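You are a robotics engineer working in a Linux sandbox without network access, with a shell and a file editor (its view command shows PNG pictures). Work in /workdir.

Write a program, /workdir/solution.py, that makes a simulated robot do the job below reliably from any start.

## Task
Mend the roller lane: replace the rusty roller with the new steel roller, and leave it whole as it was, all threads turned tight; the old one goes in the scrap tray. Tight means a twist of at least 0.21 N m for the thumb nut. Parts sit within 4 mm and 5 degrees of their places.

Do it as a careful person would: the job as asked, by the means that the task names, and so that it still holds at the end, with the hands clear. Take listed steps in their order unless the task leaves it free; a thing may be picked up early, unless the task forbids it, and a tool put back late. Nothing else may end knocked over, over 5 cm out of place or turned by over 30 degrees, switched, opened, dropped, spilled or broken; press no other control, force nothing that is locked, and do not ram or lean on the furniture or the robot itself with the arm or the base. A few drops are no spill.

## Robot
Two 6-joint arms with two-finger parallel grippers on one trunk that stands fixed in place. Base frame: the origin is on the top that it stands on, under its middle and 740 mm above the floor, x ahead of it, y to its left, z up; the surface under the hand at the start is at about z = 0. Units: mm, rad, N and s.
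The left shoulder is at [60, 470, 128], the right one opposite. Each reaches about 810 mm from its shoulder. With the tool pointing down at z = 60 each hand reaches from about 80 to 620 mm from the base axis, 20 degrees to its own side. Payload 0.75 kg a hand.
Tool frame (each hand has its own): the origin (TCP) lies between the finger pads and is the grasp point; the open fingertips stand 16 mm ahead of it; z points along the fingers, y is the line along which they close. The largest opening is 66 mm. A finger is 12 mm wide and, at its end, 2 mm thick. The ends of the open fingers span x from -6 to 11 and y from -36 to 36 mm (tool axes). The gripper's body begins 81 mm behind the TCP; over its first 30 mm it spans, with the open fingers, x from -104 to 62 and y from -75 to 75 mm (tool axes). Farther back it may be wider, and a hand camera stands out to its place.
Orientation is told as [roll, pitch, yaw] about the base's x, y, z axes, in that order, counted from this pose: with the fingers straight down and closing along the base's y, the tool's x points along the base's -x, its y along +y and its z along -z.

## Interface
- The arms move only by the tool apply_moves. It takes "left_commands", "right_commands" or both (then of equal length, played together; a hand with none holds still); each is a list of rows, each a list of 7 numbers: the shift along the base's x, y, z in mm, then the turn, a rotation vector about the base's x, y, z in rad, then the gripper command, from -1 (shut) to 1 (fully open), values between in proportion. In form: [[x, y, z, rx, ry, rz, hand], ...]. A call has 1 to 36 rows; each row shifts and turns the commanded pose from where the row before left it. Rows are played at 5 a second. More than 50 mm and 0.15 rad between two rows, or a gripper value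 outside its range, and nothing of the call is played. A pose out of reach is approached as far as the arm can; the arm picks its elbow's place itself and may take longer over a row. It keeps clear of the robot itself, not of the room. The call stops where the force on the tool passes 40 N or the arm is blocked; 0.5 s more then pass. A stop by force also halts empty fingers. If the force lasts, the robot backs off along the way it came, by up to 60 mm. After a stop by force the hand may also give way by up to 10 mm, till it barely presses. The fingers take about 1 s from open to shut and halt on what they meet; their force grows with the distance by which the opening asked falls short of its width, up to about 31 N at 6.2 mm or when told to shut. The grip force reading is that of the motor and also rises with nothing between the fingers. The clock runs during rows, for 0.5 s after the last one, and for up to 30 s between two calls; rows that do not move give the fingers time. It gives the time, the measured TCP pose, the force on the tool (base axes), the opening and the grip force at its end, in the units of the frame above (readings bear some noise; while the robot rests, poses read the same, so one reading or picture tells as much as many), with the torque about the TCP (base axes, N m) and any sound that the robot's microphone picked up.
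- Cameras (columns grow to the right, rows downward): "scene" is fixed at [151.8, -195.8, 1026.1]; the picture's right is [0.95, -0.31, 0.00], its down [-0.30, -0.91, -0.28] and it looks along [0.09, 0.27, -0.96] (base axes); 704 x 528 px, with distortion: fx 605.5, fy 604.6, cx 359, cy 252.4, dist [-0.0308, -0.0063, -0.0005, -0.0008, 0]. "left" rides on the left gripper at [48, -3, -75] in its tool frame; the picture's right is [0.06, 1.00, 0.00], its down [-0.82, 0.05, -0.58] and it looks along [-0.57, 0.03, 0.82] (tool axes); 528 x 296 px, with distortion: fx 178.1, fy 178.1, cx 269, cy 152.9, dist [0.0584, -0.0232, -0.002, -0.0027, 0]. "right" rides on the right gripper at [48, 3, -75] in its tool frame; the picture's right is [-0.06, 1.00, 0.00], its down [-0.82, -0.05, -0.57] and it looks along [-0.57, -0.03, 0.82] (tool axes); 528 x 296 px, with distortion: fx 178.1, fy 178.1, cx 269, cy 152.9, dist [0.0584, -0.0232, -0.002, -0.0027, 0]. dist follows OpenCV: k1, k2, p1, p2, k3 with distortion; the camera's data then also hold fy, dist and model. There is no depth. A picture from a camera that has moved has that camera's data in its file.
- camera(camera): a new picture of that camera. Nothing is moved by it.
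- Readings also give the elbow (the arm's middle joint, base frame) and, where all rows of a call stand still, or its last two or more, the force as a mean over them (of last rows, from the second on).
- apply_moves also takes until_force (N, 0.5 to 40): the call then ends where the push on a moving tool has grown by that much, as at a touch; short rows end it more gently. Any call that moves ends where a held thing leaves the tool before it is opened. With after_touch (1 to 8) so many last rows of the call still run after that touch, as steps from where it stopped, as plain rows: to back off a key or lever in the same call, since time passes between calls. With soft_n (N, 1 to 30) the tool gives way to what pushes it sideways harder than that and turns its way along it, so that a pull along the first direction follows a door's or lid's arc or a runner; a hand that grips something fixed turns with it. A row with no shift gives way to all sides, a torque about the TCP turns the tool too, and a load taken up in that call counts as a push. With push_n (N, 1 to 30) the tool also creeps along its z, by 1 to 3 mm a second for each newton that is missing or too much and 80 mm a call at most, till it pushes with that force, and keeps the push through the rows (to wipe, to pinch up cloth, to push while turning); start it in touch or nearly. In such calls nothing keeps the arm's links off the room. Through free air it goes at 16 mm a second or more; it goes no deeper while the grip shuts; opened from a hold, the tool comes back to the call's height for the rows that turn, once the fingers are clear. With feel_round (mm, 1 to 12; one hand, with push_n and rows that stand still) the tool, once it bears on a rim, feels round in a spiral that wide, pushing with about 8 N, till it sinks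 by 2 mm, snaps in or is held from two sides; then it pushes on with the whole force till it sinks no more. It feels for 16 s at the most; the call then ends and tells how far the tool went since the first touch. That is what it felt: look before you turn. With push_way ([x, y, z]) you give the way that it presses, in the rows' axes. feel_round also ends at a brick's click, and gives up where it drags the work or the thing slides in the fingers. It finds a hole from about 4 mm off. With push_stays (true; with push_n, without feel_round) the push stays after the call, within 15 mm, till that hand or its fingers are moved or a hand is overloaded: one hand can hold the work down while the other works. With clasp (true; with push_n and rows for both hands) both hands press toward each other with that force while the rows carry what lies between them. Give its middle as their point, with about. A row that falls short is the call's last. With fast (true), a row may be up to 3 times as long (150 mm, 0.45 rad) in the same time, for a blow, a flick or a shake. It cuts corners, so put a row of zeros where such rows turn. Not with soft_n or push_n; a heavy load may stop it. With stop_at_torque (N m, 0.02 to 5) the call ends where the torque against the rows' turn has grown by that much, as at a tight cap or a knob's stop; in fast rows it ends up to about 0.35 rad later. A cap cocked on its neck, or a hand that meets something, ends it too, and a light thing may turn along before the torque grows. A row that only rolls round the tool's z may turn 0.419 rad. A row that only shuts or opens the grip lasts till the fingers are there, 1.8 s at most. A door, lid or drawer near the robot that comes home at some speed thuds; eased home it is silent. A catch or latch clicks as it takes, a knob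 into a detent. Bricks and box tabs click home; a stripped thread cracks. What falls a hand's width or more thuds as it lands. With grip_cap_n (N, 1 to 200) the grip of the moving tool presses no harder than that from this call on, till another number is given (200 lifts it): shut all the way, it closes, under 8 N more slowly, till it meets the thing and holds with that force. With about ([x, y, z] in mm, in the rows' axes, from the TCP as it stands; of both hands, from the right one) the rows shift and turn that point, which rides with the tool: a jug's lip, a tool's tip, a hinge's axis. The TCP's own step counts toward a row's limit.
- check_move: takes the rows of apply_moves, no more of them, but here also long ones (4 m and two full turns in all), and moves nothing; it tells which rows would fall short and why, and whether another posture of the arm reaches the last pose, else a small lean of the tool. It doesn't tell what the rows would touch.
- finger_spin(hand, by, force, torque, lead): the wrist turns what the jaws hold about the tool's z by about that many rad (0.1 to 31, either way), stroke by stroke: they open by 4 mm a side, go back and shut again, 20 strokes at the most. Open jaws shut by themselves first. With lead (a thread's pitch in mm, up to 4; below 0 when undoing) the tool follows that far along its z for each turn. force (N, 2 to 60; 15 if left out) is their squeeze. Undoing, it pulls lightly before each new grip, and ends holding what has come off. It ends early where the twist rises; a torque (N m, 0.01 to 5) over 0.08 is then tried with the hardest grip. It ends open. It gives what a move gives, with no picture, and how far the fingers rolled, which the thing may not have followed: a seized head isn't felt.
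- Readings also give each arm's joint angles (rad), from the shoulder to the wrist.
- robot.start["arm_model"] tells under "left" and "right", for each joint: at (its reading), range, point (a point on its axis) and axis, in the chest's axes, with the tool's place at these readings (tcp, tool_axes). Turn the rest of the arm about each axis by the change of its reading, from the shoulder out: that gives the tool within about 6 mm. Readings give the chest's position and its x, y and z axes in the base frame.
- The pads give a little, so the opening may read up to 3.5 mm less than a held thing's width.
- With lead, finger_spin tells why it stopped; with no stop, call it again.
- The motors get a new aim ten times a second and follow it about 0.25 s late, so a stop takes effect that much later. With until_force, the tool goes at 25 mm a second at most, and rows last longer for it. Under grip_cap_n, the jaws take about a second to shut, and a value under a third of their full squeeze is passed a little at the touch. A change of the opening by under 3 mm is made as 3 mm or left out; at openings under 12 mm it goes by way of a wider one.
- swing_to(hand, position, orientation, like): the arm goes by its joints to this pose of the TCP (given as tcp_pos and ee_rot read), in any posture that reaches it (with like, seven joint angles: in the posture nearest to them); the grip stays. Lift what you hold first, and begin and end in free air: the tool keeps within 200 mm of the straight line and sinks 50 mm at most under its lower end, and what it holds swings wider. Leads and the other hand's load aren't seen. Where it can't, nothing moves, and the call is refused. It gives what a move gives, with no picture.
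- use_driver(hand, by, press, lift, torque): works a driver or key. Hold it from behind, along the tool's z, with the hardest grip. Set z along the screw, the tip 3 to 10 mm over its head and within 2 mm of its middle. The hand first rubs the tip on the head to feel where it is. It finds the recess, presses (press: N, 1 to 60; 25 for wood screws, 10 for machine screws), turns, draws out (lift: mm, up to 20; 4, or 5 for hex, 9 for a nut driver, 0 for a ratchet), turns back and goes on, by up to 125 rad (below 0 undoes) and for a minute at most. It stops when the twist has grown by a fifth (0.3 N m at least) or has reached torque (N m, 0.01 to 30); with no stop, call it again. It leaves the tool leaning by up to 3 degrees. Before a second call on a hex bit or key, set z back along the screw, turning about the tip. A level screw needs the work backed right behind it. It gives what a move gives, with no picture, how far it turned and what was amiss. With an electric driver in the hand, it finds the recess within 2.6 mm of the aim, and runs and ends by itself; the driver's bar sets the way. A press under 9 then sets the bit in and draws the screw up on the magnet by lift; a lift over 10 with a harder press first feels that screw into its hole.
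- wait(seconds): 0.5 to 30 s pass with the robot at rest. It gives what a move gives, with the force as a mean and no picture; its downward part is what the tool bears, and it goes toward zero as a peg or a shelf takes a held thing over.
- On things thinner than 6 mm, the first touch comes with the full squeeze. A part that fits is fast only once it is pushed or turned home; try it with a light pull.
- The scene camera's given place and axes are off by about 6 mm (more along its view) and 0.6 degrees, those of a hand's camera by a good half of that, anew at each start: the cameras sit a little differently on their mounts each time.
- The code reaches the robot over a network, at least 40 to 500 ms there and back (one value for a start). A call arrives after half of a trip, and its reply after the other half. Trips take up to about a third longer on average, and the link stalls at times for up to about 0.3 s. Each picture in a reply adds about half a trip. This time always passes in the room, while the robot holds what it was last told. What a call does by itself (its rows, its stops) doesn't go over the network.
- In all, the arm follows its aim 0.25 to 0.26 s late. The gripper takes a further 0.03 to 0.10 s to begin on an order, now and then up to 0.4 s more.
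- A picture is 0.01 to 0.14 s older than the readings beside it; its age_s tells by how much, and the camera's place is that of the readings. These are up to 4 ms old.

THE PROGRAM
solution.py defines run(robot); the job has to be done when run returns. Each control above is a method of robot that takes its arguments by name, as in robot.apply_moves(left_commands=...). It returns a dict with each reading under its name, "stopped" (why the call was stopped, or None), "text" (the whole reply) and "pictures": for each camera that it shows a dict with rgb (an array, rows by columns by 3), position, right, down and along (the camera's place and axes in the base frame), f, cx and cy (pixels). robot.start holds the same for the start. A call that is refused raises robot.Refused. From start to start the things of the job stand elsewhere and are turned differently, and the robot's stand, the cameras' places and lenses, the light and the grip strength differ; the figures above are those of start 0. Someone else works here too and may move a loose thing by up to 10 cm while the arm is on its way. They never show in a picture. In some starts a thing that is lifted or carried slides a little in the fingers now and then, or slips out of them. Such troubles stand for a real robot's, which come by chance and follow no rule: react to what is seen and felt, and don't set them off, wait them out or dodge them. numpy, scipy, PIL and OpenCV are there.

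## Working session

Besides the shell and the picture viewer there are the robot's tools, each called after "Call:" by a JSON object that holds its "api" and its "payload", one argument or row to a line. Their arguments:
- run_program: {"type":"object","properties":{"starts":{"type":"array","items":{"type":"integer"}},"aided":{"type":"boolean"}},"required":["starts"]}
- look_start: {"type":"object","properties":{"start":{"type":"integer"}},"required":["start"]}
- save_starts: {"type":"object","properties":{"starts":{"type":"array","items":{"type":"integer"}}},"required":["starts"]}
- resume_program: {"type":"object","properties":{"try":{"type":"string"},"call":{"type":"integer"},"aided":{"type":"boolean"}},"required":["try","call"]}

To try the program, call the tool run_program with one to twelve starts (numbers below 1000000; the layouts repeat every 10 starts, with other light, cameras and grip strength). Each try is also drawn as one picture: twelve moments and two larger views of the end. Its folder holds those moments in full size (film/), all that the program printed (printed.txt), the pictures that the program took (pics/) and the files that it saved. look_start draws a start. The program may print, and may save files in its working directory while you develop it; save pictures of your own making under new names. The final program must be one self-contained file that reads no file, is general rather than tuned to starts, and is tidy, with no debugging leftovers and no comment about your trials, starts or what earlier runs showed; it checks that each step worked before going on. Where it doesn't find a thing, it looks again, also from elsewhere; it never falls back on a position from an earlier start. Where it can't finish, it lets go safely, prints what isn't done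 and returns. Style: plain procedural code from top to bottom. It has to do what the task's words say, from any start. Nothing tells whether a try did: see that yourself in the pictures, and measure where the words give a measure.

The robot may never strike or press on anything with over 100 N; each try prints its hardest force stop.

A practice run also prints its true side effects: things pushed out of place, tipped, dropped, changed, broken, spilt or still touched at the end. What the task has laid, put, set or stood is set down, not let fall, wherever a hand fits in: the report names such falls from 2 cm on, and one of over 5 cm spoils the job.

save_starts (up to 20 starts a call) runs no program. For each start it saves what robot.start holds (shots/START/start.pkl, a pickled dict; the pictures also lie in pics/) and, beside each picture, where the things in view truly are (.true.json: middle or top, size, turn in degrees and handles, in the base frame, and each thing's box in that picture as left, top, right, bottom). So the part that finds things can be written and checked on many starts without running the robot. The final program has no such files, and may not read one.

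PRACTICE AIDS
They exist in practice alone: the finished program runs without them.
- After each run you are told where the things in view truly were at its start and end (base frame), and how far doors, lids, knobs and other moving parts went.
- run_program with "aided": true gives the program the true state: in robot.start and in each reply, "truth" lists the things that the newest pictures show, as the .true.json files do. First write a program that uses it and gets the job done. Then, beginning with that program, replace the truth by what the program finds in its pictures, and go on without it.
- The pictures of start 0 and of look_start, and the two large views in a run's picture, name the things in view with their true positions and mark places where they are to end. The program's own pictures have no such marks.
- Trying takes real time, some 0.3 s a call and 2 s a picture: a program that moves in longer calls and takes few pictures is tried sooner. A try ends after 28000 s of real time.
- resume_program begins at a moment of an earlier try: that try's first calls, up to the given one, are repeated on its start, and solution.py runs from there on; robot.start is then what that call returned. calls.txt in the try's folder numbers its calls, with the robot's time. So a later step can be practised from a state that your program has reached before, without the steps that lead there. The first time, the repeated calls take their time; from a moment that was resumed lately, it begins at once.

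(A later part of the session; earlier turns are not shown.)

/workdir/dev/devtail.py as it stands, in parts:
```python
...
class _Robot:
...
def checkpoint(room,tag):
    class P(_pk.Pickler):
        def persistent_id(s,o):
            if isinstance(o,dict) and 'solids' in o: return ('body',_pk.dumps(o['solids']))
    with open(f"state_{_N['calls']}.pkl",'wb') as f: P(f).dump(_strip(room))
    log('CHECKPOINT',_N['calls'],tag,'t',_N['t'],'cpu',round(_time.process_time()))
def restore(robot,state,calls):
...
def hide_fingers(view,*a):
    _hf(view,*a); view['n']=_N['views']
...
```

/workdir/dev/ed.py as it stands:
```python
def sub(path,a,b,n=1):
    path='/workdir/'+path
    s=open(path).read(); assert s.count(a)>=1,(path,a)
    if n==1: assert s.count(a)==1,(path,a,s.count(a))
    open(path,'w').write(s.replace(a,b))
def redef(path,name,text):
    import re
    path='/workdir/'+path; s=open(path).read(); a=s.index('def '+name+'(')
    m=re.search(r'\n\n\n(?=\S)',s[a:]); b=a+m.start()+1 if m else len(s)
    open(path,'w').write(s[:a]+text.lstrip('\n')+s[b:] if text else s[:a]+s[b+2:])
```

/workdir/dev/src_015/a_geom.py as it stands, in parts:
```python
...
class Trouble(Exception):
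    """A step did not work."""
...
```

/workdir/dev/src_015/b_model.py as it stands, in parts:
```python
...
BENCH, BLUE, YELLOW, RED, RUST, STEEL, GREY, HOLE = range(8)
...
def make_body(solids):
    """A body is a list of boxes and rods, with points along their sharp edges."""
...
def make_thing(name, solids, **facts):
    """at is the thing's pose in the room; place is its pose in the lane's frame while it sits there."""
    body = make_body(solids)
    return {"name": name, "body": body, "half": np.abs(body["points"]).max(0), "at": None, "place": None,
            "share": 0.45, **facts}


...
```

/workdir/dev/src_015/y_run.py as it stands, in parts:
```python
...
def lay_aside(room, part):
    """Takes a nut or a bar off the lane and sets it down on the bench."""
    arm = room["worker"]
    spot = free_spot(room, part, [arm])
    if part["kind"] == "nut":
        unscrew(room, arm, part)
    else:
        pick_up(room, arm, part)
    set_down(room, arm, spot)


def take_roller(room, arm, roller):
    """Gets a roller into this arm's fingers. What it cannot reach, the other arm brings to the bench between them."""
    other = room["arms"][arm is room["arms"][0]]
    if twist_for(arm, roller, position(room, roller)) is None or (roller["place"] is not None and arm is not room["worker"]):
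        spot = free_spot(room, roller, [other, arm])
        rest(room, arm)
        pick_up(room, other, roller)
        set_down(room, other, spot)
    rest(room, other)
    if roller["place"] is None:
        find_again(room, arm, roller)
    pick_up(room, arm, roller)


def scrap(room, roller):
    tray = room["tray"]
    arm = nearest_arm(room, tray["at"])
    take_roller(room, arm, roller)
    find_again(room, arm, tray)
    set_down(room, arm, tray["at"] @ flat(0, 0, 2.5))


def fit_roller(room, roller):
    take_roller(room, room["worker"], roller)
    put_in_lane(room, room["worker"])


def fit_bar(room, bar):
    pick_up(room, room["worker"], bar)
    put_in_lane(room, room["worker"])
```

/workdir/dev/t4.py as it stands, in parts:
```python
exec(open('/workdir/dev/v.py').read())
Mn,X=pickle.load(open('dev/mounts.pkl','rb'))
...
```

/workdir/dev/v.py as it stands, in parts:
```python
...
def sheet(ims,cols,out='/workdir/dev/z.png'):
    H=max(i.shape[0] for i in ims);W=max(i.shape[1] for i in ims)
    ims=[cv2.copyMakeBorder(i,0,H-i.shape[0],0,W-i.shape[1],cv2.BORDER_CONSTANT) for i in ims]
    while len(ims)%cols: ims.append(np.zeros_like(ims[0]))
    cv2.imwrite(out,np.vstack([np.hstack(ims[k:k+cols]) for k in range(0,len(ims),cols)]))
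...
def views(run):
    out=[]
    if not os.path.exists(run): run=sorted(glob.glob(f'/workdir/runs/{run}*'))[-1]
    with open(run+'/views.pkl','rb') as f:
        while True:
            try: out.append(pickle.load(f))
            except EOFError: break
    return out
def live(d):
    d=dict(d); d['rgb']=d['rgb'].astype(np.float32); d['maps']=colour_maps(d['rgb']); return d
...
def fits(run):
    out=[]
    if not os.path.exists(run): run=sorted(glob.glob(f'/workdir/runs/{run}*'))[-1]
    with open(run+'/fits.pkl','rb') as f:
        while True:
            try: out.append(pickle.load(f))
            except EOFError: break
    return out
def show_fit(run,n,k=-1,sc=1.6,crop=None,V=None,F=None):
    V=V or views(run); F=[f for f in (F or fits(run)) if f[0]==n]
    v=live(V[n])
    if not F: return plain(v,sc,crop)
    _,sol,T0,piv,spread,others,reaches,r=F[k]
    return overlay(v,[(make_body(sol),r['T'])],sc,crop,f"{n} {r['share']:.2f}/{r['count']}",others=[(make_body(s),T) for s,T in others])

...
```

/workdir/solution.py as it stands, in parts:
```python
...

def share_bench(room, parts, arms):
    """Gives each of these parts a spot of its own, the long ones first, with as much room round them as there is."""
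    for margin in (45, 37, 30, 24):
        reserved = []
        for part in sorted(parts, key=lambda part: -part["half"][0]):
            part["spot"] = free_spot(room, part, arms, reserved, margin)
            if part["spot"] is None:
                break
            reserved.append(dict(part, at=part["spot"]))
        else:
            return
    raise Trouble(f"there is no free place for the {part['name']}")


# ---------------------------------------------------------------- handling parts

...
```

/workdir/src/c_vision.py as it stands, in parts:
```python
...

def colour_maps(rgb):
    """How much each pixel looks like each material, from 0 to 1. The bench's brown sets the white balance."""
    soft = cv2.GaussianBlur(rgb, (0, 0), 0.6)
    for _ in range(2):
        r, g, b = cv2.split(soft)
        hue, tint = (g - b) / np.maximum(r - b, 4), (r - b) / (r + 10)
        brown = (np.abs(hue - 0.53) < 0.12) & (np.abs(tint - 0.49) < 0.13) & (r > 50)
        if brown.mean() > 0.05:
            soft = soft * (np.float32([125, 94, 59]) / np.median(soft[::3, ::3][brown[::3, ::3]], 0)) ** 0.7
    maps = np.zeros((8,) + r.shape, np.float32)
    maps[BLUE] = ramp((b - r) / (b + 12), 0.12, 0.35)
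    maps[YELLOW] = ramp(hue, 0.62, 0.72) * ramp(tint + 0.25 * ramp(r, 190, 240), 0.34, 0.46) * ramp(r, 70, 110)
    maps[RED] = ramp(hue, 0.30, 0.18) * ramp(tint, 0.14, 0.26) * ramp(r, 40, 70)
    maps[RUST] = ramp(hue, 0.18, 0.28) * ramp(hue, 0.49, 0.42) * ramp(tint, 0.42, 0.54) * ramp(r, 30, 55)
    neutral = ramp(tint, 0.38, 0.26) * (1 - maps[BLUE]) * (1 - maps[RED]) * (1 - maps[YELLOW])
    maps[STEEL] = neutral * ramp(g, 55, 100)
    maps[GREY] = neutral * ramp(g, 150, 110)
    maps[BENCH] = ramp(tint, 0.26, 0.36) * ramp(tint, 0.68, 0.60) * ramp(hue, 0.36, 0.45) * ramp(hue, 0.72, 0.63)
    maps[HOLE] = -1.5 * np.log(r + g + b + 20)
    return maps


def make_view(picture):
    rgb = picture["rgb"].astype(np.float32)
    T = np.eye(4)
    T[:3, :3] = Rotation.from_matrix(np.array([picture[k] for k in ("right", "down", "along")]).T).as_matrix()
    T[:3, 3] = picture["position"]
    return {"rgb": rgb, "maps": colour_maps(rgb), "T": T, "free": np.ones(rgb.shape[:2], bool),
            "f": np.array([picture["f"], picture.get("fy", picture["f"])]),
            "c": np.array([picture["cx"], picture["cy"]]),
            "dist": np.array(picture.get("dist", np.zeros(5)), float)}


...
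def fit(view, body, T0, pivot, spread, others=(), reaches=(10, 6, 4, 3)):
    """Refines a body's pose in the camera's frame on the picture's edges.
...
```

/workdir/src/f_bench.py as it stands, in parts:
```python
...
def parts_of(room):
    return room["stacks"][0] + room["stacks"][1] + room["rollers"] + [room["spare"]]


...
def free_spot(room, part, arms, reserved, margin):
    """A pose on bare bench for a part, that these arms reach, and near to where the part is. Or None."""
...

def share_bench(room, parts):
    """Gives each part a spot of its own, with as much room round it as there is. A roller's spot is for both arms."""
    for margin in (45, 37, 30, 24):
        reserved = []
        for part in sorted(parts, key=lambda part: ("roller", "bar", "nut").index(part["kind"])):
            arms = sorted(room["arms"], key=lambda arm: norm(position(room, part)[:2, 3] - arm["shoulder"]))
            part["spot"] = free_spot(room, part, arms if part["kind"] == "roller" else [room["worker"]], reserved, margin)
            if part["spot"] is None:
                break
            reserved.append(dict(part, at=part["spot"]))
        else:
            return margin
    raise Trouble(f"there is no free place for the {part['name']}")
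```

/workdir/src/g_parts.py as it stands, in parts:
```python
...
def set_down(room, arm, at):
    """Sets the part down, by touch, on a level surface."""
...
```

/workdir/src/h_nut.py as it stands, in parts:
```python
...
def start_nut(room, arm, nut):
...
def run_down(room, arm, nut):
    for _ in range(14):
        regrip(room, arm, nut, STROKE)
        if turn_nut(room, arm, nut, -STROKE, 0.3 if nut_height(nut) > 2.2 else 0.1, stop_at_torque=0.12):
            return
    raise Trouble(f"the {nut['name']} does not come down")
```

View /workdir/dev/z.png

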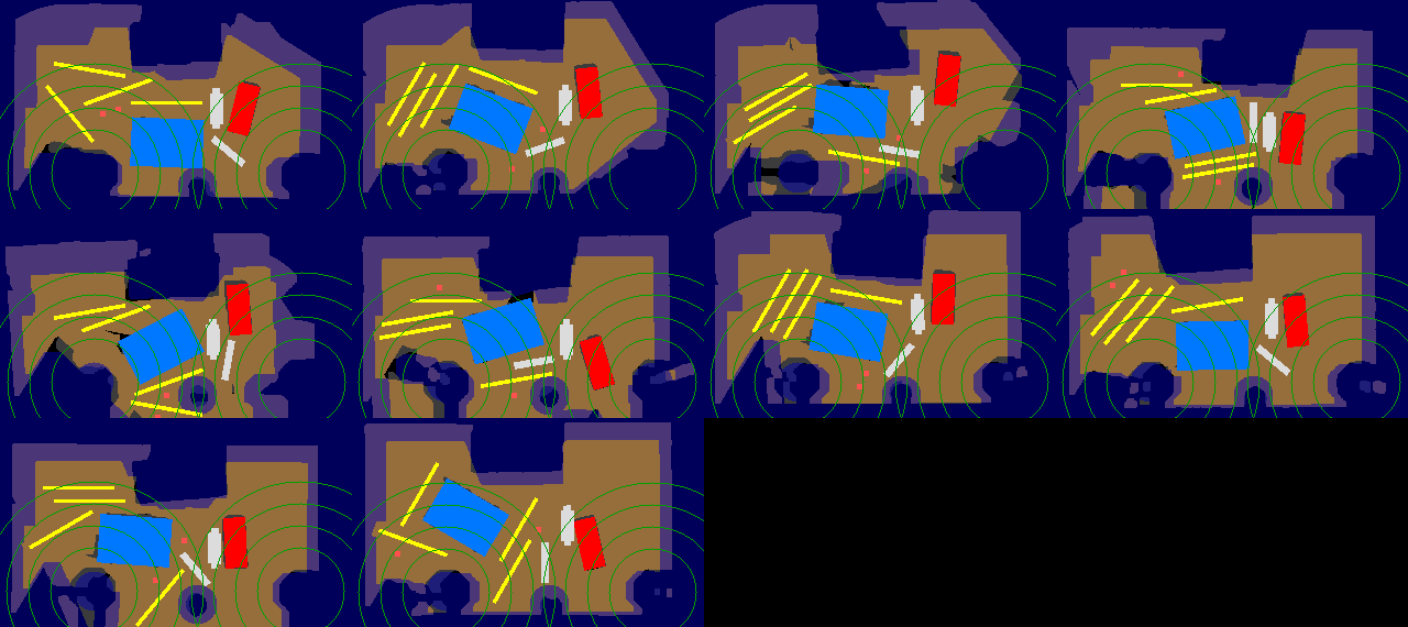

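```bash
cd /workdir && python3 - <<'EOF'
exec(open('/workdir/dev/ed.py').read())
redef('src/f_bench.py','share_bench','''
def share_bench(room, parts, arms):
    """Gives each part a spot of its own, the long ones first, with as much room round it as there is."""
    for margin in (45, 37, 30, 24):
        for part in parts:
            part["spot"] = None
        for part in sorted(parts, key=lambda part: -part["half"][0]):
            reserved = [dict(other, at=other["spot"]) for other in parts_of(room) if other["spot"] is not None]
            part["spot"] = free_spot(room, part, arms, reserved, margin)
            if part["spot"] is None:
                break
        else:
            return
    raise Trouble(f"there is no free place for the {part['name']}")
''')
sub('src/b_model.py','''"place": None,
            "share": 0.45,''','''"place": None,
            "spot": None, "share": 0.45,''')
sub('src/y_run.py','''    spot = free_spot(room, part, [arm])
''','')
sub('src/y_run.py','''    set_down(room, arm, spot)
''','''    set_down(room, arm, part["spot"])
    part["spot"] = None
''')
sub('src/y_run.py','''        spot = free_spot(room, roller, [other, arm])
''','''        share_bench(room, [roller], [other, arm])
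''')
sub('src/y_run.py','''        set_down(room, other, spot)
''','''        set_down(room, other, roller["spot"])
        roller["spot"] = None
''')
EOF
cat > dev/x9.py <<'EOF'
def run(robot):
    robot=_Robot(robot); room=restore(robot,_STATE,_CALLS)
    for p in parts_of(room): p.setdefault('spot',None)
    try:
        scrap(room,room['rusty']); checkpoint(room,'scrap')
        fit_roller(room,room['spare']); checkpoint(room,'spare')
        arm=room['worker']
        for stack in room['stacks']:
            for part in stack[:0:-1]:
                fit_bar(room,part); checkpoint(room,part['name'])
        nut=room['stacks'][0][0]
        start_nut(room,arm,nut); checkpoint(room,'started')
        run_down(room,arm,nut); checkpoint(room,'down')
    except Trouble as e: print(e)
EOF
dev/mk.sh dev/x9.py runs/015_start0/state_454.pkl; sed -n 452,456p runs/015_start0/calls.txt
```

```text
452 612.3 s apply_moves
453 613.9 s apply_moves
454 614.0 s camera
455 616.8 s apply_moves
456 624.6 s apply_moves
```

Call:
{"api": "resume_program", "payload": {
  "try": "015_start0",
  "call": 454,
  "aided": true
}}

```text
start 0: the program ran to its end; ended at 1277 s after 544 calls; force stops 0; side effects: lane nut1 is still touched; picture: runs/017_start0/film.png
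truly, at the start (base frame, mm): roller lane frame middle [199.0, 149.0, 51.0], turned -91.0 degrees; steel roller middle [203.0, 286.0, 45.0], turned -91.0 degrees; steel roller middle [201.0, 231.0, 45.0], turned -91.0 degrees; steel roller middle [200.0, 176.0, 45.0], turned -91.0 degrees; steel roller middle [355.0, -76.0, 30.0], turned -90.0 degrees; steel roller middle [197.0, 66.0, 45.0], turned -91.0 degrees; steel roller middle [196.0, 11.0, 45.0], turned -91.0 degrees; keeper bar middle [114.0, 151.0, 56.0], turned -91.0 degrees; guide rail middle [114.0, 151.0, 75.0], turned -91.0 degrees; keeper bar middle [285.0, 146.0, 56.0], turned -91.0 degrees; guide rail middle [285.0, 146.0, 75.0], turned -91.0 degrees; thumb nut middle [114.0, 151.0, 96.0], turned -91.0 degrees; thumb nut middle [285.0, 146.0, 96.0], turned -91.0 degrees; rusty roller middle [199.0, 121.0, 45.0], turned -91.0 degrees; scrap tray top [351.0, -203.0, 4.0], turned -105.0 degrees; scrap tray middle [351.0, -203.0, 18.0], turned -105.0 degrees
truly, at the end (base frame, mm): roller lane frame middle [199.0, 149.0, 51.0], turned -92.0 degrees; steel roller middle [203.0, 285.0, 45.0], turned -92.0 degrees; steel roller middle [201.0, 230.0, 45.0], turned -92.0 degrees; steel roller middle [200.0, 175.0, 45.0], turned -92.0 degrees; steel roller middle [199.0, 121.0, 45.0], turned 88.0 degrees; steel roller middle [197.0, 65.0, 45.0], turned -92.0 degrees; steel roller middle [196.0, 11.0, 45.0], turned -92.0 degrees; keeper bar middle [113.0, 152.0, 56.0], turned -91.0 degrees; guide rail middle [114.0, 151.0, 75.0], turned -91.0 degrees; keeper bar middle [284.0, 146.0, 56.0], turned -92.0 degrees; guide rail middle [285.0, 146.0, 75.0], turned -92.0 degrees; thumb nut middle [381.0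, 77.0, 8.0], turned -16.0 degrees; thumb nut middle [285.0, 146.0, 96.0], turned -55.0 degrees; rusty roller middle [352.0, -200.0, 20.0], turned 75.0 degrees; scrap tray top [351.0, -203.0, 4.0], turned -105.0 degrees; roller lane leaflet middle [650.0, 113.0, 133.0], turned -87.0 degrees
```

```bash
cd /workdir && ls runs/017_start0 | tr '\n' ' ' && cat runs/017_start0/printed.txt; grep -n "CHECKPOINT\|FAILED\|TROUBLE\|SOUND\|STOPPED" runs/017_start0/log.txt | cut -c1-190
```

```text
calls.txt film film.png fits.pkl log.txt pics printed.txt solution.py state_529.pkl state_618.pkl state_689.pkl state_795.pkl state_855.pkl state_899.pkl state_926.pkl state_998.pkl views.pkl 41:CHECKPOINT 529 scrap t 726.8 cpu 4
84:CHECKPOINT 618 spare t 840.4 cpu 6
111:CHECKPOINT 689 far keeper bar t 906.7 cpu 7
114:    v36 locate far guide rail FAILED 0.00/0 at [398.5 257.2 153.6 -70. ] corr [ 0.  0.  0. -0.  0.  0.] thing [ 0.  0.  0. -0.]
153:CHECKPOINT 795 far guide rail t 1005.0 cpu 9
176:CHECKPOINT 855 near keeper bar t 1075.0 cpu 10
199:CHECKPOINT 899 near guide rail t 1123.8 cpu 11
219:CHECKPOINT 926 started t 1155.4 cpu 12
269:  STOPPED stopped in row 31 (left hand): the torque grew by the amount asked; the commanded pose is now the measured one
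271:CHECKPOINT 998 down t 1277.3 cpu 13
```

```bash
cd /workdir && awk '/^put_in_lane|^seat/{p=1} /^pick_up|^CHECKPOINT/{p=0} p' runs/017_start0/log.txt | cut -c1-230 | head -90
```

```text
put_in_lane left [c590]
  seat left 0.0 [c590]
    v25 hold ok 0.60/49 [ 0.7  0.1 -0.6 -0.   0.2  0.6]
    v25 locate lane ok 0.80/363 at [191.7 114.5 163.9  -1.3] corr [-0.3  0.8 -0.6  0.1  0.1  0.1] thing [-0.  -0.1  0.  -0. ]
    v26 hold ok 0.94/102 [ 1.5  0.2 -1.4  0.   0.6  0.8]
    v26 locate lane ok 0.63/316 at [189.3 118.4  85.5  -0.7] corr [-0.3 -0.6  0.2 -0.   0.   0. ] thing [ 0.1  0.1  0.  -0. ]
    settle 1 [ 0.7 -0.9 -0.7  0.1 -0.1 -0.1]
    lower 
    lower 19.5(0.3,-0.8):-1 16.0(-0.5,0.3):1 14.6(-0.5,-0.3):2 12.6(-0.4,-0.9):1 9.8(-0.5,-0.7):2 7.9(-0.3,-0.4):4 5.4(-0.4,0.0):3 4.6(-0.5,0.0):11
  offset_seen left new roller 2.0 [c617]
    v27 locate lane ok 0.77/507 at [191.2 116.5  91.2  -1.2] corr [ 0.2  0.1  0.1  0.   0.  -0. ] thing [-0.1 -0.   0.   0. ]
   -> [-0.04 -0.01 -0.4  -0.    0.   -0.  ]
put_in_lane left [c633]
  seat left 0.0 [c633]
    v32 hold ok 0.85/122 [ 0.4  0.  -1.1 -0.   0.4  0. ]
    v32 locate lane ok 0.84/247 at [277.8 137.8 155.2 -91.4] corr [ 0.3  0.2 -0.1  0.1 -0.2  0.1] thing [-0.1 -0.   0.  -0. ]
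    v33 hold ok 0.91/132 [ 0.1  0.1 -0.5 -0.   0.1  0. ]
    v33 locate lane ok 0.81/239 at [273.7 138.2 129.4 -91.5] corr [-0.3  0.  -0.1 -0.1 -0.   0. ] thing [ 0. -0.  0. -0.]
    settle 1 [ 1.1 -0.6  0.8  0.1 -0.  -0.2]
    lower 
    v34 hold ok 0.91/134 [ 0.2  0.2 -0.5  0.   0.1  0. ]
    v34 locate lane ok 0.80/232 at [274.3 137.6 128.6 -91.6] corr [-0.1  0.1  0.1 -0.   0.  -0. ] thing [ 0.  -0.1  0.   0. ]
    settle 2 [-1.3  0.5 -0.8  0.2  0.2  0.1]
    lower 
    lower 48.6(0.3,-0.2):-1 48.0(0.2,-0.4):1 46.4(0.1,-0.6):2 44.1(0.3,-0.6):2 41.7(0.2,-0.4):3 39.1(0.4,-0.4):2 37.8(0.5,-0.4):4 33.7(-0.0,-0.3):2 30.8(0.1,-0.4):2 28.2(-0.2,-0.1):1 25.6(-0.3,-0.1):2 23.9(-0.6,-0.4):2 20.5(-0.6,-
  offset_seen left far keeper bar 2.0 [c688]
    v35 locate lane ok 0.65/330 at [273.6 135.9 106.7 -92. ] corr [ 0.4 -0.   0.4 -0.  -0.   0. ] thing [-0.1 -0.   0.  -0. ]
   -> [-0.03 -0.13  0.29 -0.    0.   -0.  ]
put_in_lane left [c710]
  seat left 0.0 [c710]
    v42 hold ok 0.97/154 [-1.8  0.1 -0.1  0.  -0.6 -0.1]
    v42 locate lane ok 0.85/238 at [277.2 137.6 154.2 -91.4] corr [-0.   0.2  1.4  0.3 -0.   0.1] thing [-0. -0.  0. -0.]
    v43 hold ok 0.98/156 [-1.8  0.2 -0.1  0.  -0.6 -0.2]
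    v43 locate lane ok 0.82/238 at [274.9 140.2 134.7 -91.6] corr [-0.1 -0.   0.2 -0.  -0.1  0. ] thing [-0. -0.  0. -0.]
    settle 4 [ 0.5 -1.1  0.7 -0.5 -0.3  0. ]
    lower 
    v44 hold ok 0.99/156 [-1.5  0.1 -0.5  0.  -0.5 -0.1]
    v44 locate lane ok 0.82/228 at [276.5 137.4 133.1 -91.6] corr [-0.   0.1  0.  -0.  -0.  -0. ] thing [-0.  -0.1  0.   0. ]
    settle 1 [-0.8  0.1 -0.1  0.4  0.4 -0.1]
    lower 
    lower 39.0(0.9,0.3):-1 35.9(0.4,0.6):0 34.2(0.4,0.8):2 33.4(0.8,0.6):3 32.0(0.9,0.8):2 31.3(0.7,0.8):7 31.3(0.7,0.9):11
    v45 hold ok 0.97/153 [-1.6  0.1 -0.3  0.  -0.5 -0.1]
    v45 locate lane ok 0.80/226 at [275.8 136.9 132.6 -91.8] corr [-0.1 -0.2 -0.  -0.1  0.   0. ] thing [ 0.   0.1  0.  -0. ]
    settle 2 [-0.5 -0.9 -0.8  0.1  0.1 -0.1]
    lower 
    v46 hold ok 0.98/154 [-1.6  0.1 -0.3 -0.  -0.5 -0.1]
    v46 locate lane ok 0.83/240 at [275.6 136.7 134.4 -91.9] corr [-0.1  0.3  0.1  0.  -0.  -0. ] thing [ 0.  -0.2  0.   0. ]
    settle 3 [-0.8 -0.2 -0.1  0.2  0.2 -0. ]
    lower 
    lower 33.6(0.6,-0.9):-1 32.1(0.7,0.1):2 30.2(0.3,0.7):2 30.0(0.4,-0.2):3 28.1(0.4,-0.4):4 25.1(-0.2,0.2):3 22.1(-0.1,-0.3):2 20.4(-0.1,-0.2):3 17.5(-0.3,0.1):2 16.1(0.2,-0.4):3 13.4(0.4,-0.7):3 10.5(0.3,-0.9):3 7.8(0.2,-0.8):2
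  offset_seen left far guide rail 2.0 [c794]
    v47 locate lane ok 0.81/355 at [275.4 139.4 123.2 -91.5] corr [-0.1  0.  -0.1 -0.1 -0.   0. ] thing [ 0. -0.  0. -0.]
   -> [-1.63 -0.07  1.87  0.    0.01 -0.  ]
put_in_lane left [c811]
  seat left 0.0 [c811]
    v52 hold ok 0.92/138 [ 2.2  0.1 -1.4  0.   0.6  0.2]
    v52 locate lane ok 0.83/297 at [109.2 141.5 158.4 -91.3] corr [ 0.3  0.2 -0.3 -0.   0.1 -0.1] thing [-0. -0.  0.  0.]
    v53 hold ok 0.92/136 [ 2.4  0.1 -1.6  0.   0.7  0.2]
    v53 locate lane ok 0.81/240 at [102.9 142.7 125.6 -91.6] corr [-0.3 -0.1  0.5 -0.   0.1  0. ] thing [ 0.1  0.   0.  -0. ]
    settle 2 [ 0.3  0.4 -0.1 -0.1  0.1  0.2]
    lower 
    lower 48.7(0.0,-0.4):-1 46.8(-0.2,-0.2):3 44.5(-0.2,-0.1):3 43.0(0.1,-0.2):3 42.1(-0.0,-0.2):6 38.7(-0.1,-0.0):3 35.7(0.3,0.1):3 33.3(0.3,-0.2):3 31.2(0.1,-0.1):2 28.6(0.3,-0.0):2 26.6(0.3,-0.0):2 24.4(0.1,0.1):2 21.1(0.3,0.1)
  offset_seen left near keeper bar 2.0 [c854]
    v54 locate lane ok 0.66/344 at [102.8 143.  106.7 -91.5] corr [ 0.5  0.1 -0.2 -0.   0.1 -0. ] thing [-0.1 -0.   0.   0. ]
   -> [-0.85 -0.04 -0.17  0.   -0.   -0.  ]
put_in_lane left [c871]
  seat left 0.0 [c871]
    v59 hold ok 0.99/153 [-0.7  0.1  0.6  0.1 -0.4  0.4]
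    v59 locate lane ok 0.84/293 at [106.9 144.6 152.3 -91.1] corr [ 0.   0.2  0.7 -0.   0.4  0. ] thing [-0. -0.  0.  0.]
    v60 hold ok 0.99/154 [-0.6  0.1  0.5  0.1 -0.3  0.4]
    v60 locate lane ok 0.82/264 at [104.8 141.4 134.  -91.4] corr [ 0.1 -0.3  0.3  0.   0.  -0.1] thing [-0.   0.1  0.   0. ]
    settle 1 [ 0.8 -0.1 -0.4  0.  -0.1  0.1]
    lower 
    lower 36.1(-0.1,-0.0):-1 33.1(0.7,0.3):2 32.2(0.9,0.3):3 29.8(0.6,0.2):3 27.1(0.6,1.3):2 26.3(0.4,0.4):5 22.0(0.2,1.3):3 19.9(0.7,0.6):3 17.4(0.3,0.4):4 15.1(0.4,1.0):3 11.9(0.3,0.5):3 9.7(0.6,1.1):1 7.3(0.4,0.4):4 5.3(0.4,0.7
  offset_seen left near guide rail 2.0 [c898]
    v61 locate lane ok 0.80/424 at [103.8 146.4 124.1 -90.7] corr [-0.2  0.2  0.1 -0.  -0.1 -0. ] thing [ 0.  -0.1  0.   0. ]
   -> [-2.09  0.02  1.82  0.    0.    0.  ]
seat left 8.0 [c914]
  v66 hold ok 0.90/70 [ 0.6  0.1 -1.8  0.1  0.7  0. ]
  v66 locate lane ok 0.75/375 at [275.7 139.6 155.3 -56.8] corr [-0.2  0.7 -0.3 -0.2 -0.   0. ] thing [ 0.  -0.1  0.  -0. ]
  v67 hold ok 0.93/69 [ 0.8  0.1 -2.   0.1  1.1 -0. ]
  v67 locate lane ok 0.75/338 at [274.7 140.8 130.4 -56.8] corr [ 0.1 -0.2 -0.2 -0.  -0.  -0.1] thing [-0.  0.  0.  0.]
  settle 1 [-0.5  0.1 -1.1  0.   0.1  0.1]
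  lower 
  lower 11.8(-0.4,1.6):8 11.7(-0.4,1.6):15
roll -2.65 got -2.65 shift [-0.5  0.2 -1. ] tilt [-0.2 -0.2] F=[-0.9, 2.0, 14.2] T=[0.2, 0.2, 0.08] o=29.9 g=30.7 
```

```bash
cd /workdir && sed -n 112,124p runs/017_start0/log.txt | cut -c1-200; echo ...; sed -n 219,271p runs/017_start0/log.txt | grep -v "locate\|offset_seen\|settle" | cut -c1-170; echo; sed -n 1,84p runs/017_start0/log.txt | grep "locate\|search\|hold" | cut -c1-170
```

```text
pick_up left far guide rail [c689]
  approach left far guide rail [c689]
    v36 locate far guide rail FAILED 0.00/0 at [398.5 257.2 153.6 -70. ] corr [ 0.  0.  0. -0.  0.  0.] thing [ 0.  0.  0. -0.]
    find_again left far guide rail [c692]
      inspect left far guide rail [c692]
        v37 search far guide rail [401.  192.2  13.  -67.6] 0.94 was [399.  260.2  13.  -69.6] 0.3s
        v37 locate far guide rail ok 0.97/188 at [378.1 250.  199.9  20.3] corr [-0.2 -0.2 -0.7 -0.  -0.1 -0. ] thing [-1.9 -1.2  0.  -1.2]
       -> True
    v38 locate far guide rail ok 1.00/128 at [399.9 187.1 149.2 -68.7] corr [ 0.1 -0.1 -0.3 -0.1  0.1 -0. ] thing [-0.9  0.4  0.  -0.1]
    v39 locate far guide rail ok 1.00/161 at [400.  190.   60.1 -68.7] corr [-0.1  0.  -0.8 -0.1  0.  -0. ] thing [-0.1  0.1  0.  -0. ]
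    settle 3 [ 1.   0.5  1.4 -0.1 -0.1 -0. ]
    v40 locate far guide rail ok 1.00/177 at [400.3 186.   27.6 -68.8] corr [ 0.  -0.1 -0.2 -0.1  0.  -0. ] thing [-0.2  0.4  0.   0. ]
    settle 1 [ 0.7 -0.4  0.3 -0.2 -0.1  0.2]
...
CHECKPOINT 926 started t 1155.4 cpu 12
run_down left far thumb nut [c926]
  roll 5.4 got 5.39 shift [ 1.1 -1.1  3. ] tilt [ 0.1 -0.4] F=[-2.2, 1.7, -4.0] T=[-0.06, -0.08, -0.11] o=41.9 g=0.0 
   -> [-0.02 -0.05 -0.06  0.   -0.    0.  ]
  grip 0 F=[-1.9, 4.9, 0.5] T=[-0.06, -0.02, 0.09] o=29.9 g=31.2
  roll -5.39 got -5.39 shift [ 0.1 -0.  -1.2] tilt [-0.1  0.2] F=[-1.3, 3.7, -0.1] T=[0.09, -0.06, 0.12] o=29.9 g=30.7 {'stop_at_torque': 0.12}
  roll 5.41 got 5.39 shift [ 0.3 -1.8  2.5] tilt [ 0.1 -0.2] F=[0.1, 0.2, -4.0] T=[-0.09, 0.0, -0.06] o=42.1 g=0.1 
   -> [ 0.02 -0.06 -0.13  0.   -0.    0.  ]
  grip 0 F=[-1.9, 1.9, 0.9] T=[-0.16, 0.01, -0.05] o=29.4 g=30.5
  roll -5.39 got -5.37 shift [-0.4 -0.2 -0.9] tilt [-0.1  0.1] F=[1.2, -2.9, 1.0] T=[0.06, 0.07, 0.11] o=29.4 g=31.0 {'stop_at_torque': 0.12}
  roll 5.38 got 5.38 shift [ 0.  -0.1  3.2] tilt [0.2 0. ] F=[-0.2, 1.3, -3.0] T=[0.07, 0.02, -0.07] o=42.4 g=0.0 
   -> [-0.01 -0.04 -0.24  0.   -0.    0.  ]
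  grip 0 F=[2.7, -5.3, 6.9] T=[0.04, 0.11, 0.0] o=29.4 g=31.3
  roll -5.39 got -5.38 shift [-0.7 -0.4 -1.2] tilt [-0. -0.] F=[-1.2, -1.3, 3.5] T=[0.02, 0.09, 0.14] o=29.4 g=31.1 {'stop_at_torque': 0.12}
  roll 5.39 got 5.39 shift [ 0.7 -1.4  4. ] tilt [ 0.2 -0.5] F=[0.9, -1.1, -2.2] T=[0.03, 0.09, -0.1] o=42.4 g=0.1 
   -> [-0.02 -0.05 -0.04  0.   -0.    0.  ]
  grip 0 F=[3.3, -2.0, 4.1] T=[0.08, 0.1, 0.13] o=29.9 g=30.8
  roll -5.41 got -5.4 shift [-0.3 -0.6 -1.2] tilt [0.  0.1] F=[1.9, 0.1, 1.0] T=[-0.31, 0.05, 0.1] o=29.9 g=31.3 {'stop_at_torque': 0.12}
  roll 5.38 got 5.37 shift [-1.2 -1.   2. ] tilt [ 0.2 -0.1] F=[0.0, 1.4, -3.2] T=[0.0, -0.06, -0.11] o=42.1 g=0.0 
   -> [ 0.   -0.07 -0.14  0.   -0.    0.  ]
  grip 0 F=[2.7, -4.9, 0.5] T=[-0.01, 0.1, 0.09] o=29.9 g=31.3
  roll -5.38 got -5.38 shift [ 0.1  0.3 -1.1] tilt [ 0.2 -0.4] F=[2.8, -6.6, 0.4] T=[-0.07, 0.2, 0.08] o=29.9 g=31.0 {'stop_at_torque': 0.12}
  roll 5.4 got 5.39 shift [1.  0.1 2.5] tilt [0.1 0.1] F=[-1.0, 1.7, -3.4] T=[0.02, -0.05, -0.08] o=42.1 g=0.0 
   -> [-0.02 -0.05 -0.17  0.   -0.    0.  ]
  grip 0 F=[3.6, -4.0, 4.9] T=[0.06, -0.01, 0.11] o=29.4 g=31.1
  roll -5.4 got -5.39 shift [-0.2 -0.1 -1.1] tilt [0.2 0.1] F=[2.5, -1.2, 0.5] T=[-0.31, -0.11, 0.1] o=29.4 g=31.1 {'stop_at_torque': 0.12}
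  roll 5.4 got 5.39 shift [ 0.6 -3.8  4.9] tilt [ 0.3 -0.5] F=[4.0, -4.4, -1.6] T=[-0.09, 0.02, -0.07] o=42.1 g=0.0 
   -> [ 0.01 -0.09  0.2   0.    0.    0.  ]
  grip 0 F=[-6.7, 7.1, 0.0] T=[0.01, -0.4, -0.01] o=29.4 g=31.1
  STOPPED stopped in row 31 (left hand): the torque grew by the amount asked; the commanded pose is now the measured one
  roll -5.38 got -2.93 shift [-0.3  2.1 -0.5] tilt [-0.2  0.6] F=[3.1, -3.3, 3.3] T=[0.29, -0.04, -0.3] o=29.1 g=31.8 STOP=stopped in row 31 (left hand): the torque grew 
CHECKPOINT 998 down t 1277.3 cpu 13

    v0 locate lane ok 0.71/469 at [195.  115.8 154.6  -1.1] corr [ 0.4  0.6 -0.5  0.  -0.  -0. ] thing [-0.  -0.1  0.   0. ]
    v1 locate lane ok 0.72/470 at [189.5 117.4  90.7  -1.8] corr [-0.1 -0.4 -0.2  0.1  0.   0.1] thing [ 0.  0.  0. -0.]
    v2 locate lane ok 0.78/334 at [189.8 114.9  53.4  -1.6] corr [-0.2 -0.2 -0.   0.1  0.1  0. ] thing [ 0.  0.  0. -0.]
    v3 hold ok 0.90/100 [-1.2  0.1 -1.5 -0.   0.4 -0.1]
  v4 hold ok 0.91/106 [-1.5  0.2 -1.   0.  -0.  -0.2]
  v5 locate rusty roller ok 0.98/125 at [ 152.3 -117.6   49.  -130.4] corr [ 0.2 -0.2  1.2 -0.2 -0.1 -0.1] thing [-0.6  0.8  0.  -0.1]
    v6 search rusty roller [ 161.1 -123.5   16.  -128.4] 0.64 was [ 159.1 -125.5   16.  -130.4] 0.3s
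    v6 locate rusty roller ok 0.78/78 at [ 180.  -144.9  196.5  139.3] corr [-1.  -0.8  0.8  0.1 -0.  -0.8] thing [0.2 0.2 0.  1.4]
    v7 locate rusty roller ok 0.96/90 at [ 160.5 -124.8  150.9   51.6] corr [ 0.5  0.5 -0.   0.1 -0.1  0.2] thing [-0.7 -0.5  0.  -0.4]
    v8 locate rusty roller ok 0.98/121 at [ 158.8 -124.2   60.    50.4] corr [-0.2  0.8 -0.7 -0.1 -0.   0.1] thing [ 0.8 -0.6  0.  -0.1]
    v9 locate rusty roller ok 0.93/125 at [ 161.7 -124.1   26.3   50.9] corr [ 0.2  0.2 -0.4 -0.3  0.1  0. ] thing [0.6 0.5 0.  0. ]
    v10 hold ok 0.98/105 [ 1.2 -0.1 -0.6 -0.  -0.6  0.4]
    v11 hold ok 0.92/103 [ 1.3 -0.1 -0.6 -0.  -0.6  0.3]
    v11 search scrap tray [ 346.6 -206.1   17.5  -12.3] 0.44 was [ 346.6 -206.1   17.5  -14.3] 0.1s
    v11 locate scrap tray ok 0.88/80 at [ 340.  -228.4  202.3   75.6] corr [ 1.4  1.1 -0.   0.2 -0.2 -0.1] thing [-0.3 -0.3  0.   0.3]
  v12 hold ok 0.88/99 [ 1.3 -0.2 -1.5  0.   0.3  0.2]
  v13 locate rusty roller ok 0.85/104 at [ 348.1 -207.6   58.7  -14.8] corr [ 0.1 -0.4  0.3 -0.   0.1  0.1] thing [-1.   0.3  0.  -0. ]
    v14 locate new roller ok 0.40/38 at [349.2 -81.1 151.8   1.4] corr [-0.1  0.3  0.2  0.  -0.  -0.1] thing [-0.7 -1.2  0.   0.4]
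    v15 locate new roller ok 0.37/45 at [347.  -81.5  74.9   1.8] corr [-0.4  0.1 -0.  -0.  -0.  -0. ] thing [ 0.6 -0.3  0.   0.1]
    v16 locate new roller ok 0.61/80 at [349.  -83.5  41.3   1.5] corr [-1.1  0.2  2.2  0.1  0.3  0.1] thing [ 2.9  0.1  0.  -0.6]
    v17 hold ok 0.41/48 [ 0.6  0.1  4.1  0.  -5.1 -0.1]
  v18 hold ok 0.70/82 [ 0.   0.6  0.   0.  -0.1  0.5]
  v19 locate new roller ok 0.53/62 at [150.1 -86.8  58.7   0.3] corr [ 0.8  0.3  1.4  0.1 -0.   0. ] thing [-1.4 -0.8  0.  -0.2]
    v20 search new roller [145.3 -86.1  16.   -2.3] 0.79 was [147.3 -86.1  16.   -0.3] 0.1s
    v20 locate new roller ok 0.48/45 at [146.  -33.  191.9 -90.5] corr [ 1.2 -0.6 -0.3 -0.2 -0.1  0.3] thing [-0.6  0.3  0.  -1.1]
    v21 locate new roller ok 0.89/76 at [143.4 -70.9 148.4 178.5] corr [-0.4 -0.   0.2  0.   0.  -0.3] thing [-0.1  1.6  0.   0.7]
    v22 locate new roller ok 0.49/57 at [145.3 -78.9  62.2 179. ] corr [-0.1  0.2 -0.2  0.1  0.  -0.1] thing [-0.6  0.   0.   0.2]
    v23 locate new roller ok 0.38/49 at [143.8 -83.3  27.  179.5] corr [ 0.2 -0.1  0.3  0.  -0.1 -0.1] thing [-1.1  0.8  0.   0.5]
    v24 hold ok 0.59/67 [ 0.3  0.2 -0.5  0.   0.4  0.6]
    v25 hold ok 0.60/49 [ 0.7  0.1 -0.6 -0.   0.2  0.6]
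    v25 locate lane ok 0.80/363 at [191.7 114.5 163.9  -1.3] corr [-0.3  0.8 -0.6  0.1  0.1  0.1] thing [-0.  -0.1  0.  -0. ]
    v26 hold ok 0.94/102 [ 1.5  0.2 -1.4  0.   0.6  0.8]
    v26 locate lane ok 0.63/316 at [189.3 118.4  85.5  -0.7] corr [-0.3 -0.6  0.2 -0.   0.   0. ] thing [ 0.1  0.1  0.  -0. ]
    v27 locate lane ok 0.77/507 at [191.2 116.5  91.2  -1.2] corr [ 0.2  0.1  0.1  0.   0.  -0. ] thing [-0.1 -0.   0.   0. ]
```

```bash
cd /workdir && cat > dev/z.py <<'EOF'
exec(open('dev/v.py').read())
V=views('017_start0');F=fits('017_start0')
ims=[show_fit('',n,sc=2.2,crop=(170,0,370,230),V=V,F=F,k=k) for n,k in ((14,0),(15,0),(16,0),(17,0),(23,0),(25,0))]
sheet(ims,3)
EOF
python3 dev/z.py
```

```text
(no output)
```

View /workdir/dev/z.png

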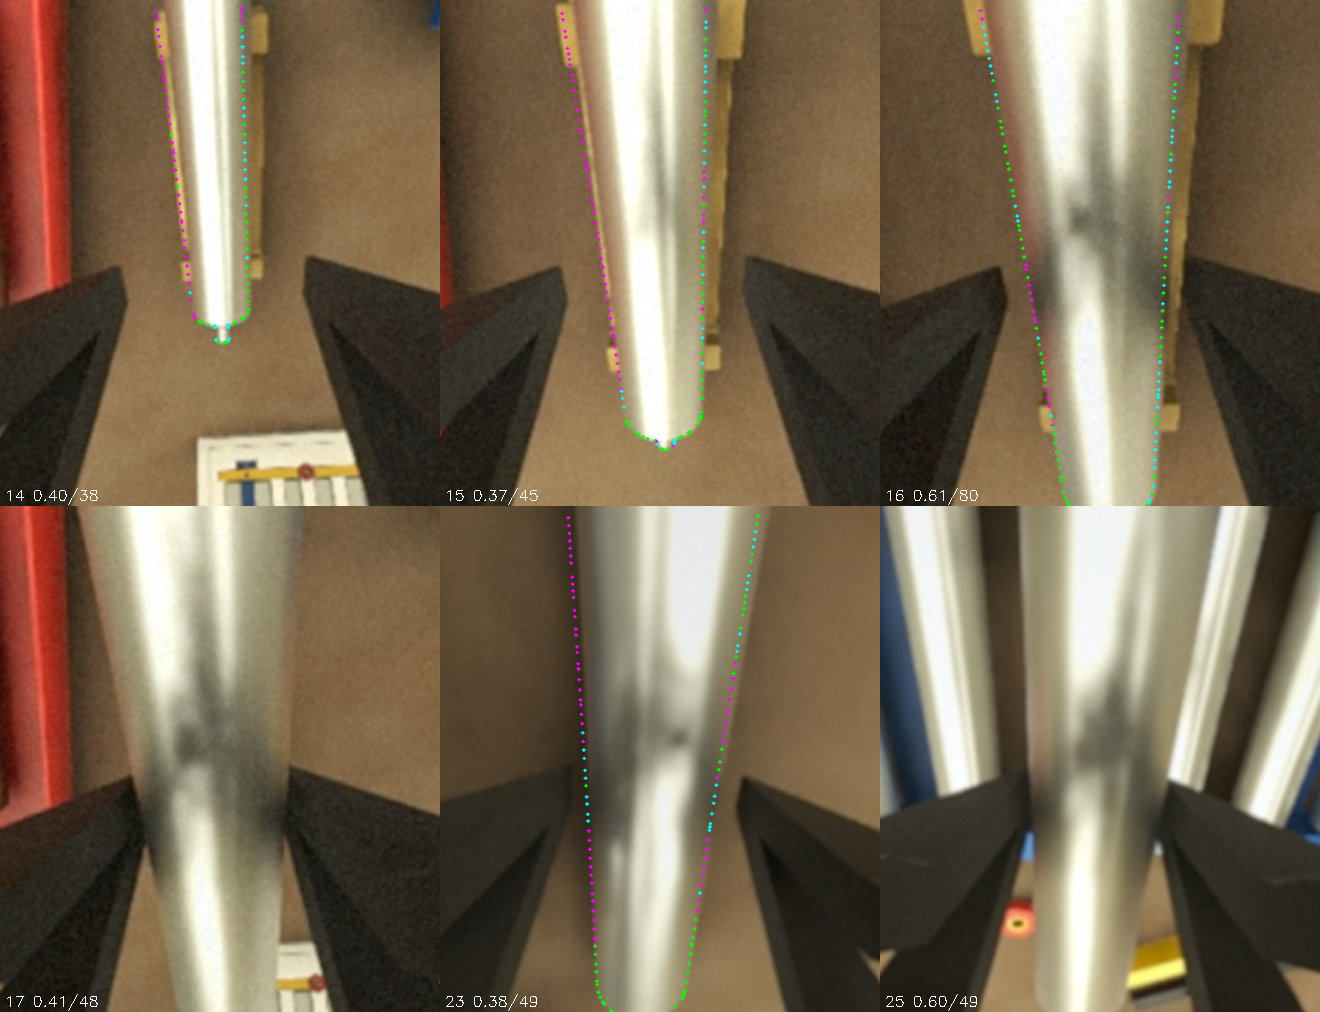

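```bash
cd /workdir && cat > dev/z.py <<'EOF'
exec(open('dev/v.py').read())
V=views('017_start0')
ims=[]
for n,row in ((14,60),(15,100),(16,50),(17,60),(23,60),(23,190),(22,80),(20,None)):
    rgb=V[n]['rgb'].astype(np.float32)
    if row is None: prof=rgb[20:110,267:272].mean(1)
    else: prof=rgb[row-1:row+2,200:330].mean(0)
    im=np.full((200,650,3),255,np.uint8); x=np.arange(len(prof))*5
    r,g,b=prof.T; tint=(r-b)/(r+10)
    for y,c in ((r,(0,0,255)),(g,(0,160,0)),(b,(255,0,0)),(tint*300,(0,0,0))):
        cv2.polylines(im,[np.c_[x,199-np.clip(y,0,255)*0.78].astype(np.int32)],False,c,1,cv2.LINE_AA)
    cv2.putText(im,f'{n} {row}',(4,14),0,0.5,(0,0,0),1); ims.append(im)
sheet(ims,2)
EOF
python3 dev/z.py
```

```text
(no output)
```

View /workdir/dev/z.png

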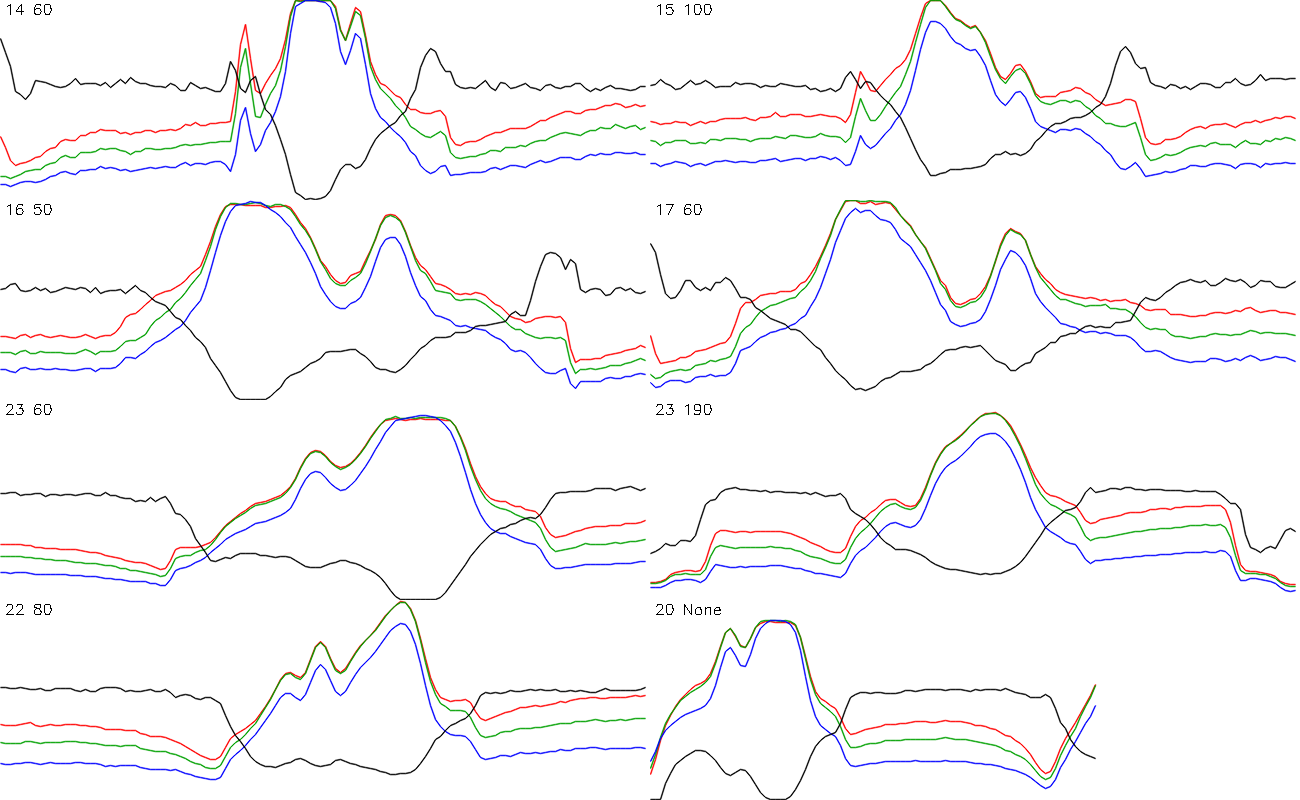

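```bash
cd /workdir && cat > dev/replay.py <<'EOF'
exec(open('/workdir/dev/v.py').read())
def kind_of(sol):
    if len(sol)>10: return 'lane'
    return {STEEL:'steel',RUST:'rust',YELLOW:'rail',GREY:'keeper'}.get(sol[0][3]) or ('nut' if len(sol)==3 else 'tray')
def replay(runs,kinds,every=1,verbose=False):
    out={}
    for run in runs:
        V=views(run); F=fits(run)
        for i,(n,sol,T0,piv,spread,others,reaches,r) in enumerate(F):
            k=kind_of(sol)
            if n is None or k not in kinds or r['share']<0.2 or (k=='lane' and i%every): continue
            v=live(V[n]); held=np.ndim(spread)==1 and spread[1]==0.7
            if held: hide_fingers(v,v['mount'],{'steel':31,'rust':31,'nut':29.5}.get(k,17.5))
            r2=fit(v,make_body(sol),T0,piv,spread,[(make_body(s),T) for s,T in others],reaches)
            out.setdefault(k+('-held' if held else ''),[]).append((r['share'],r2['share']))
            if verbose: print(os.path.basename(run),n,k,held,f"{r['share']:.2f}->{r2['share']:.2f}",(r['x']*[1,1,1,57,57,57]).round(1),(r2['x']*[1,1,1,57,57,57]).round(1))
    for k,a in out.items():
        a=np.array(a); print(k,len(a),'mean',a.mean(0),'min',a.min(0),'p10',np.percentile(a,10,axis=0))
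EOF
cat > dev/z.py <<'EOF'
exec(open('dev/v.py').read())
# bench tint after white balance
import inspect as I
src=open('src/c_vision.py').read(); src=src[src.index('def colour_maps'):src.index('def make_view')].replace('return maps','return maps,tint').replace('colour_maps','cm2'); exec(src)
for run in sorted(glob.glob('runs/016*')):
    V=views(run); rows=[]
    for n in (0,1,5,8):
        m,t=cm2(V[n]['rgb'].astype(np.float32)); b=cv2.erode(np.uint8(cv2.medianBlur(np.uint8(m[BENCH]>0.9),5)&V[n]['free']),np.ones((9,9),np.uint8))>0
        rows.append(np.percentile(t[b],[0.5,5,50,95]).round(2))
    print(run[-7:],*rows)
EOF
python3 dev/z.py
```

```text
start10 [0.43 0.45 0.47 0.5 ] [0.37 0.41 0.47 0.51] [0.45 0.45 0.48 0.51] [0.43 0.44 0.48 0.5 ]
start11 [0.44 0.45 0.47 0.5 ] [0.37 0.41 0.47 0.5 ] [0.39 0.45 0.47 0.51] [0.44 0.45 0.48 0.5 ]
start12 [0.46 0.47 0.49 0.52] [0.37 0.4  0.49 0.52] [0.4  0.46 0.49 0.52] [0.45 0.46 0.49 0.51]
start13 [0.43 0.44 0.47 0.49] [0.38 0.41 0.49 0.52] [0.46 0.47 0.49 0.51] [0.45 0.46 0.49 0.52]
start14 [0.41 0.45 0.48 0.5 ] [0.4  0.46 0.48 0.51] [0.44 0.45 0.48 0.51] [0.41 0.45 0.48 0.5 ]
start15 [0.46 0.47 0.49 0.52] [0.38 0.42 0.48 0.51] [0.45 0.46 0.48 0.51] [0.45 0.45 0.48 0.5 ]
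start16 [0.45 0.46 0.49 0.51] [0.37 0.44 0.48 0.51] [0.44 0.45 0.48 0.51] [0.45 0.46 0.48 0.5 ]
start17 [0.46 0.47 0.49 0.52] [0.38 0.44 0.48 0.52] [0.44 0.45 0.48 0.51] [0.45 0.46 0.49 0.51]
start18 [0.44 0.45 0.47 0.49] [0.36 0.39 0.48 0.51] [0.44 0.45 0.48 0.5 ] [0.44 0.45 0.47 0.5 ]
start19 [0.46 0.47 0.5  0.52] [0.4  0.43 0.49 0.52] [0.41 0.46 0.49 0.52] [0.46 0.47 0.49 0.51]
```

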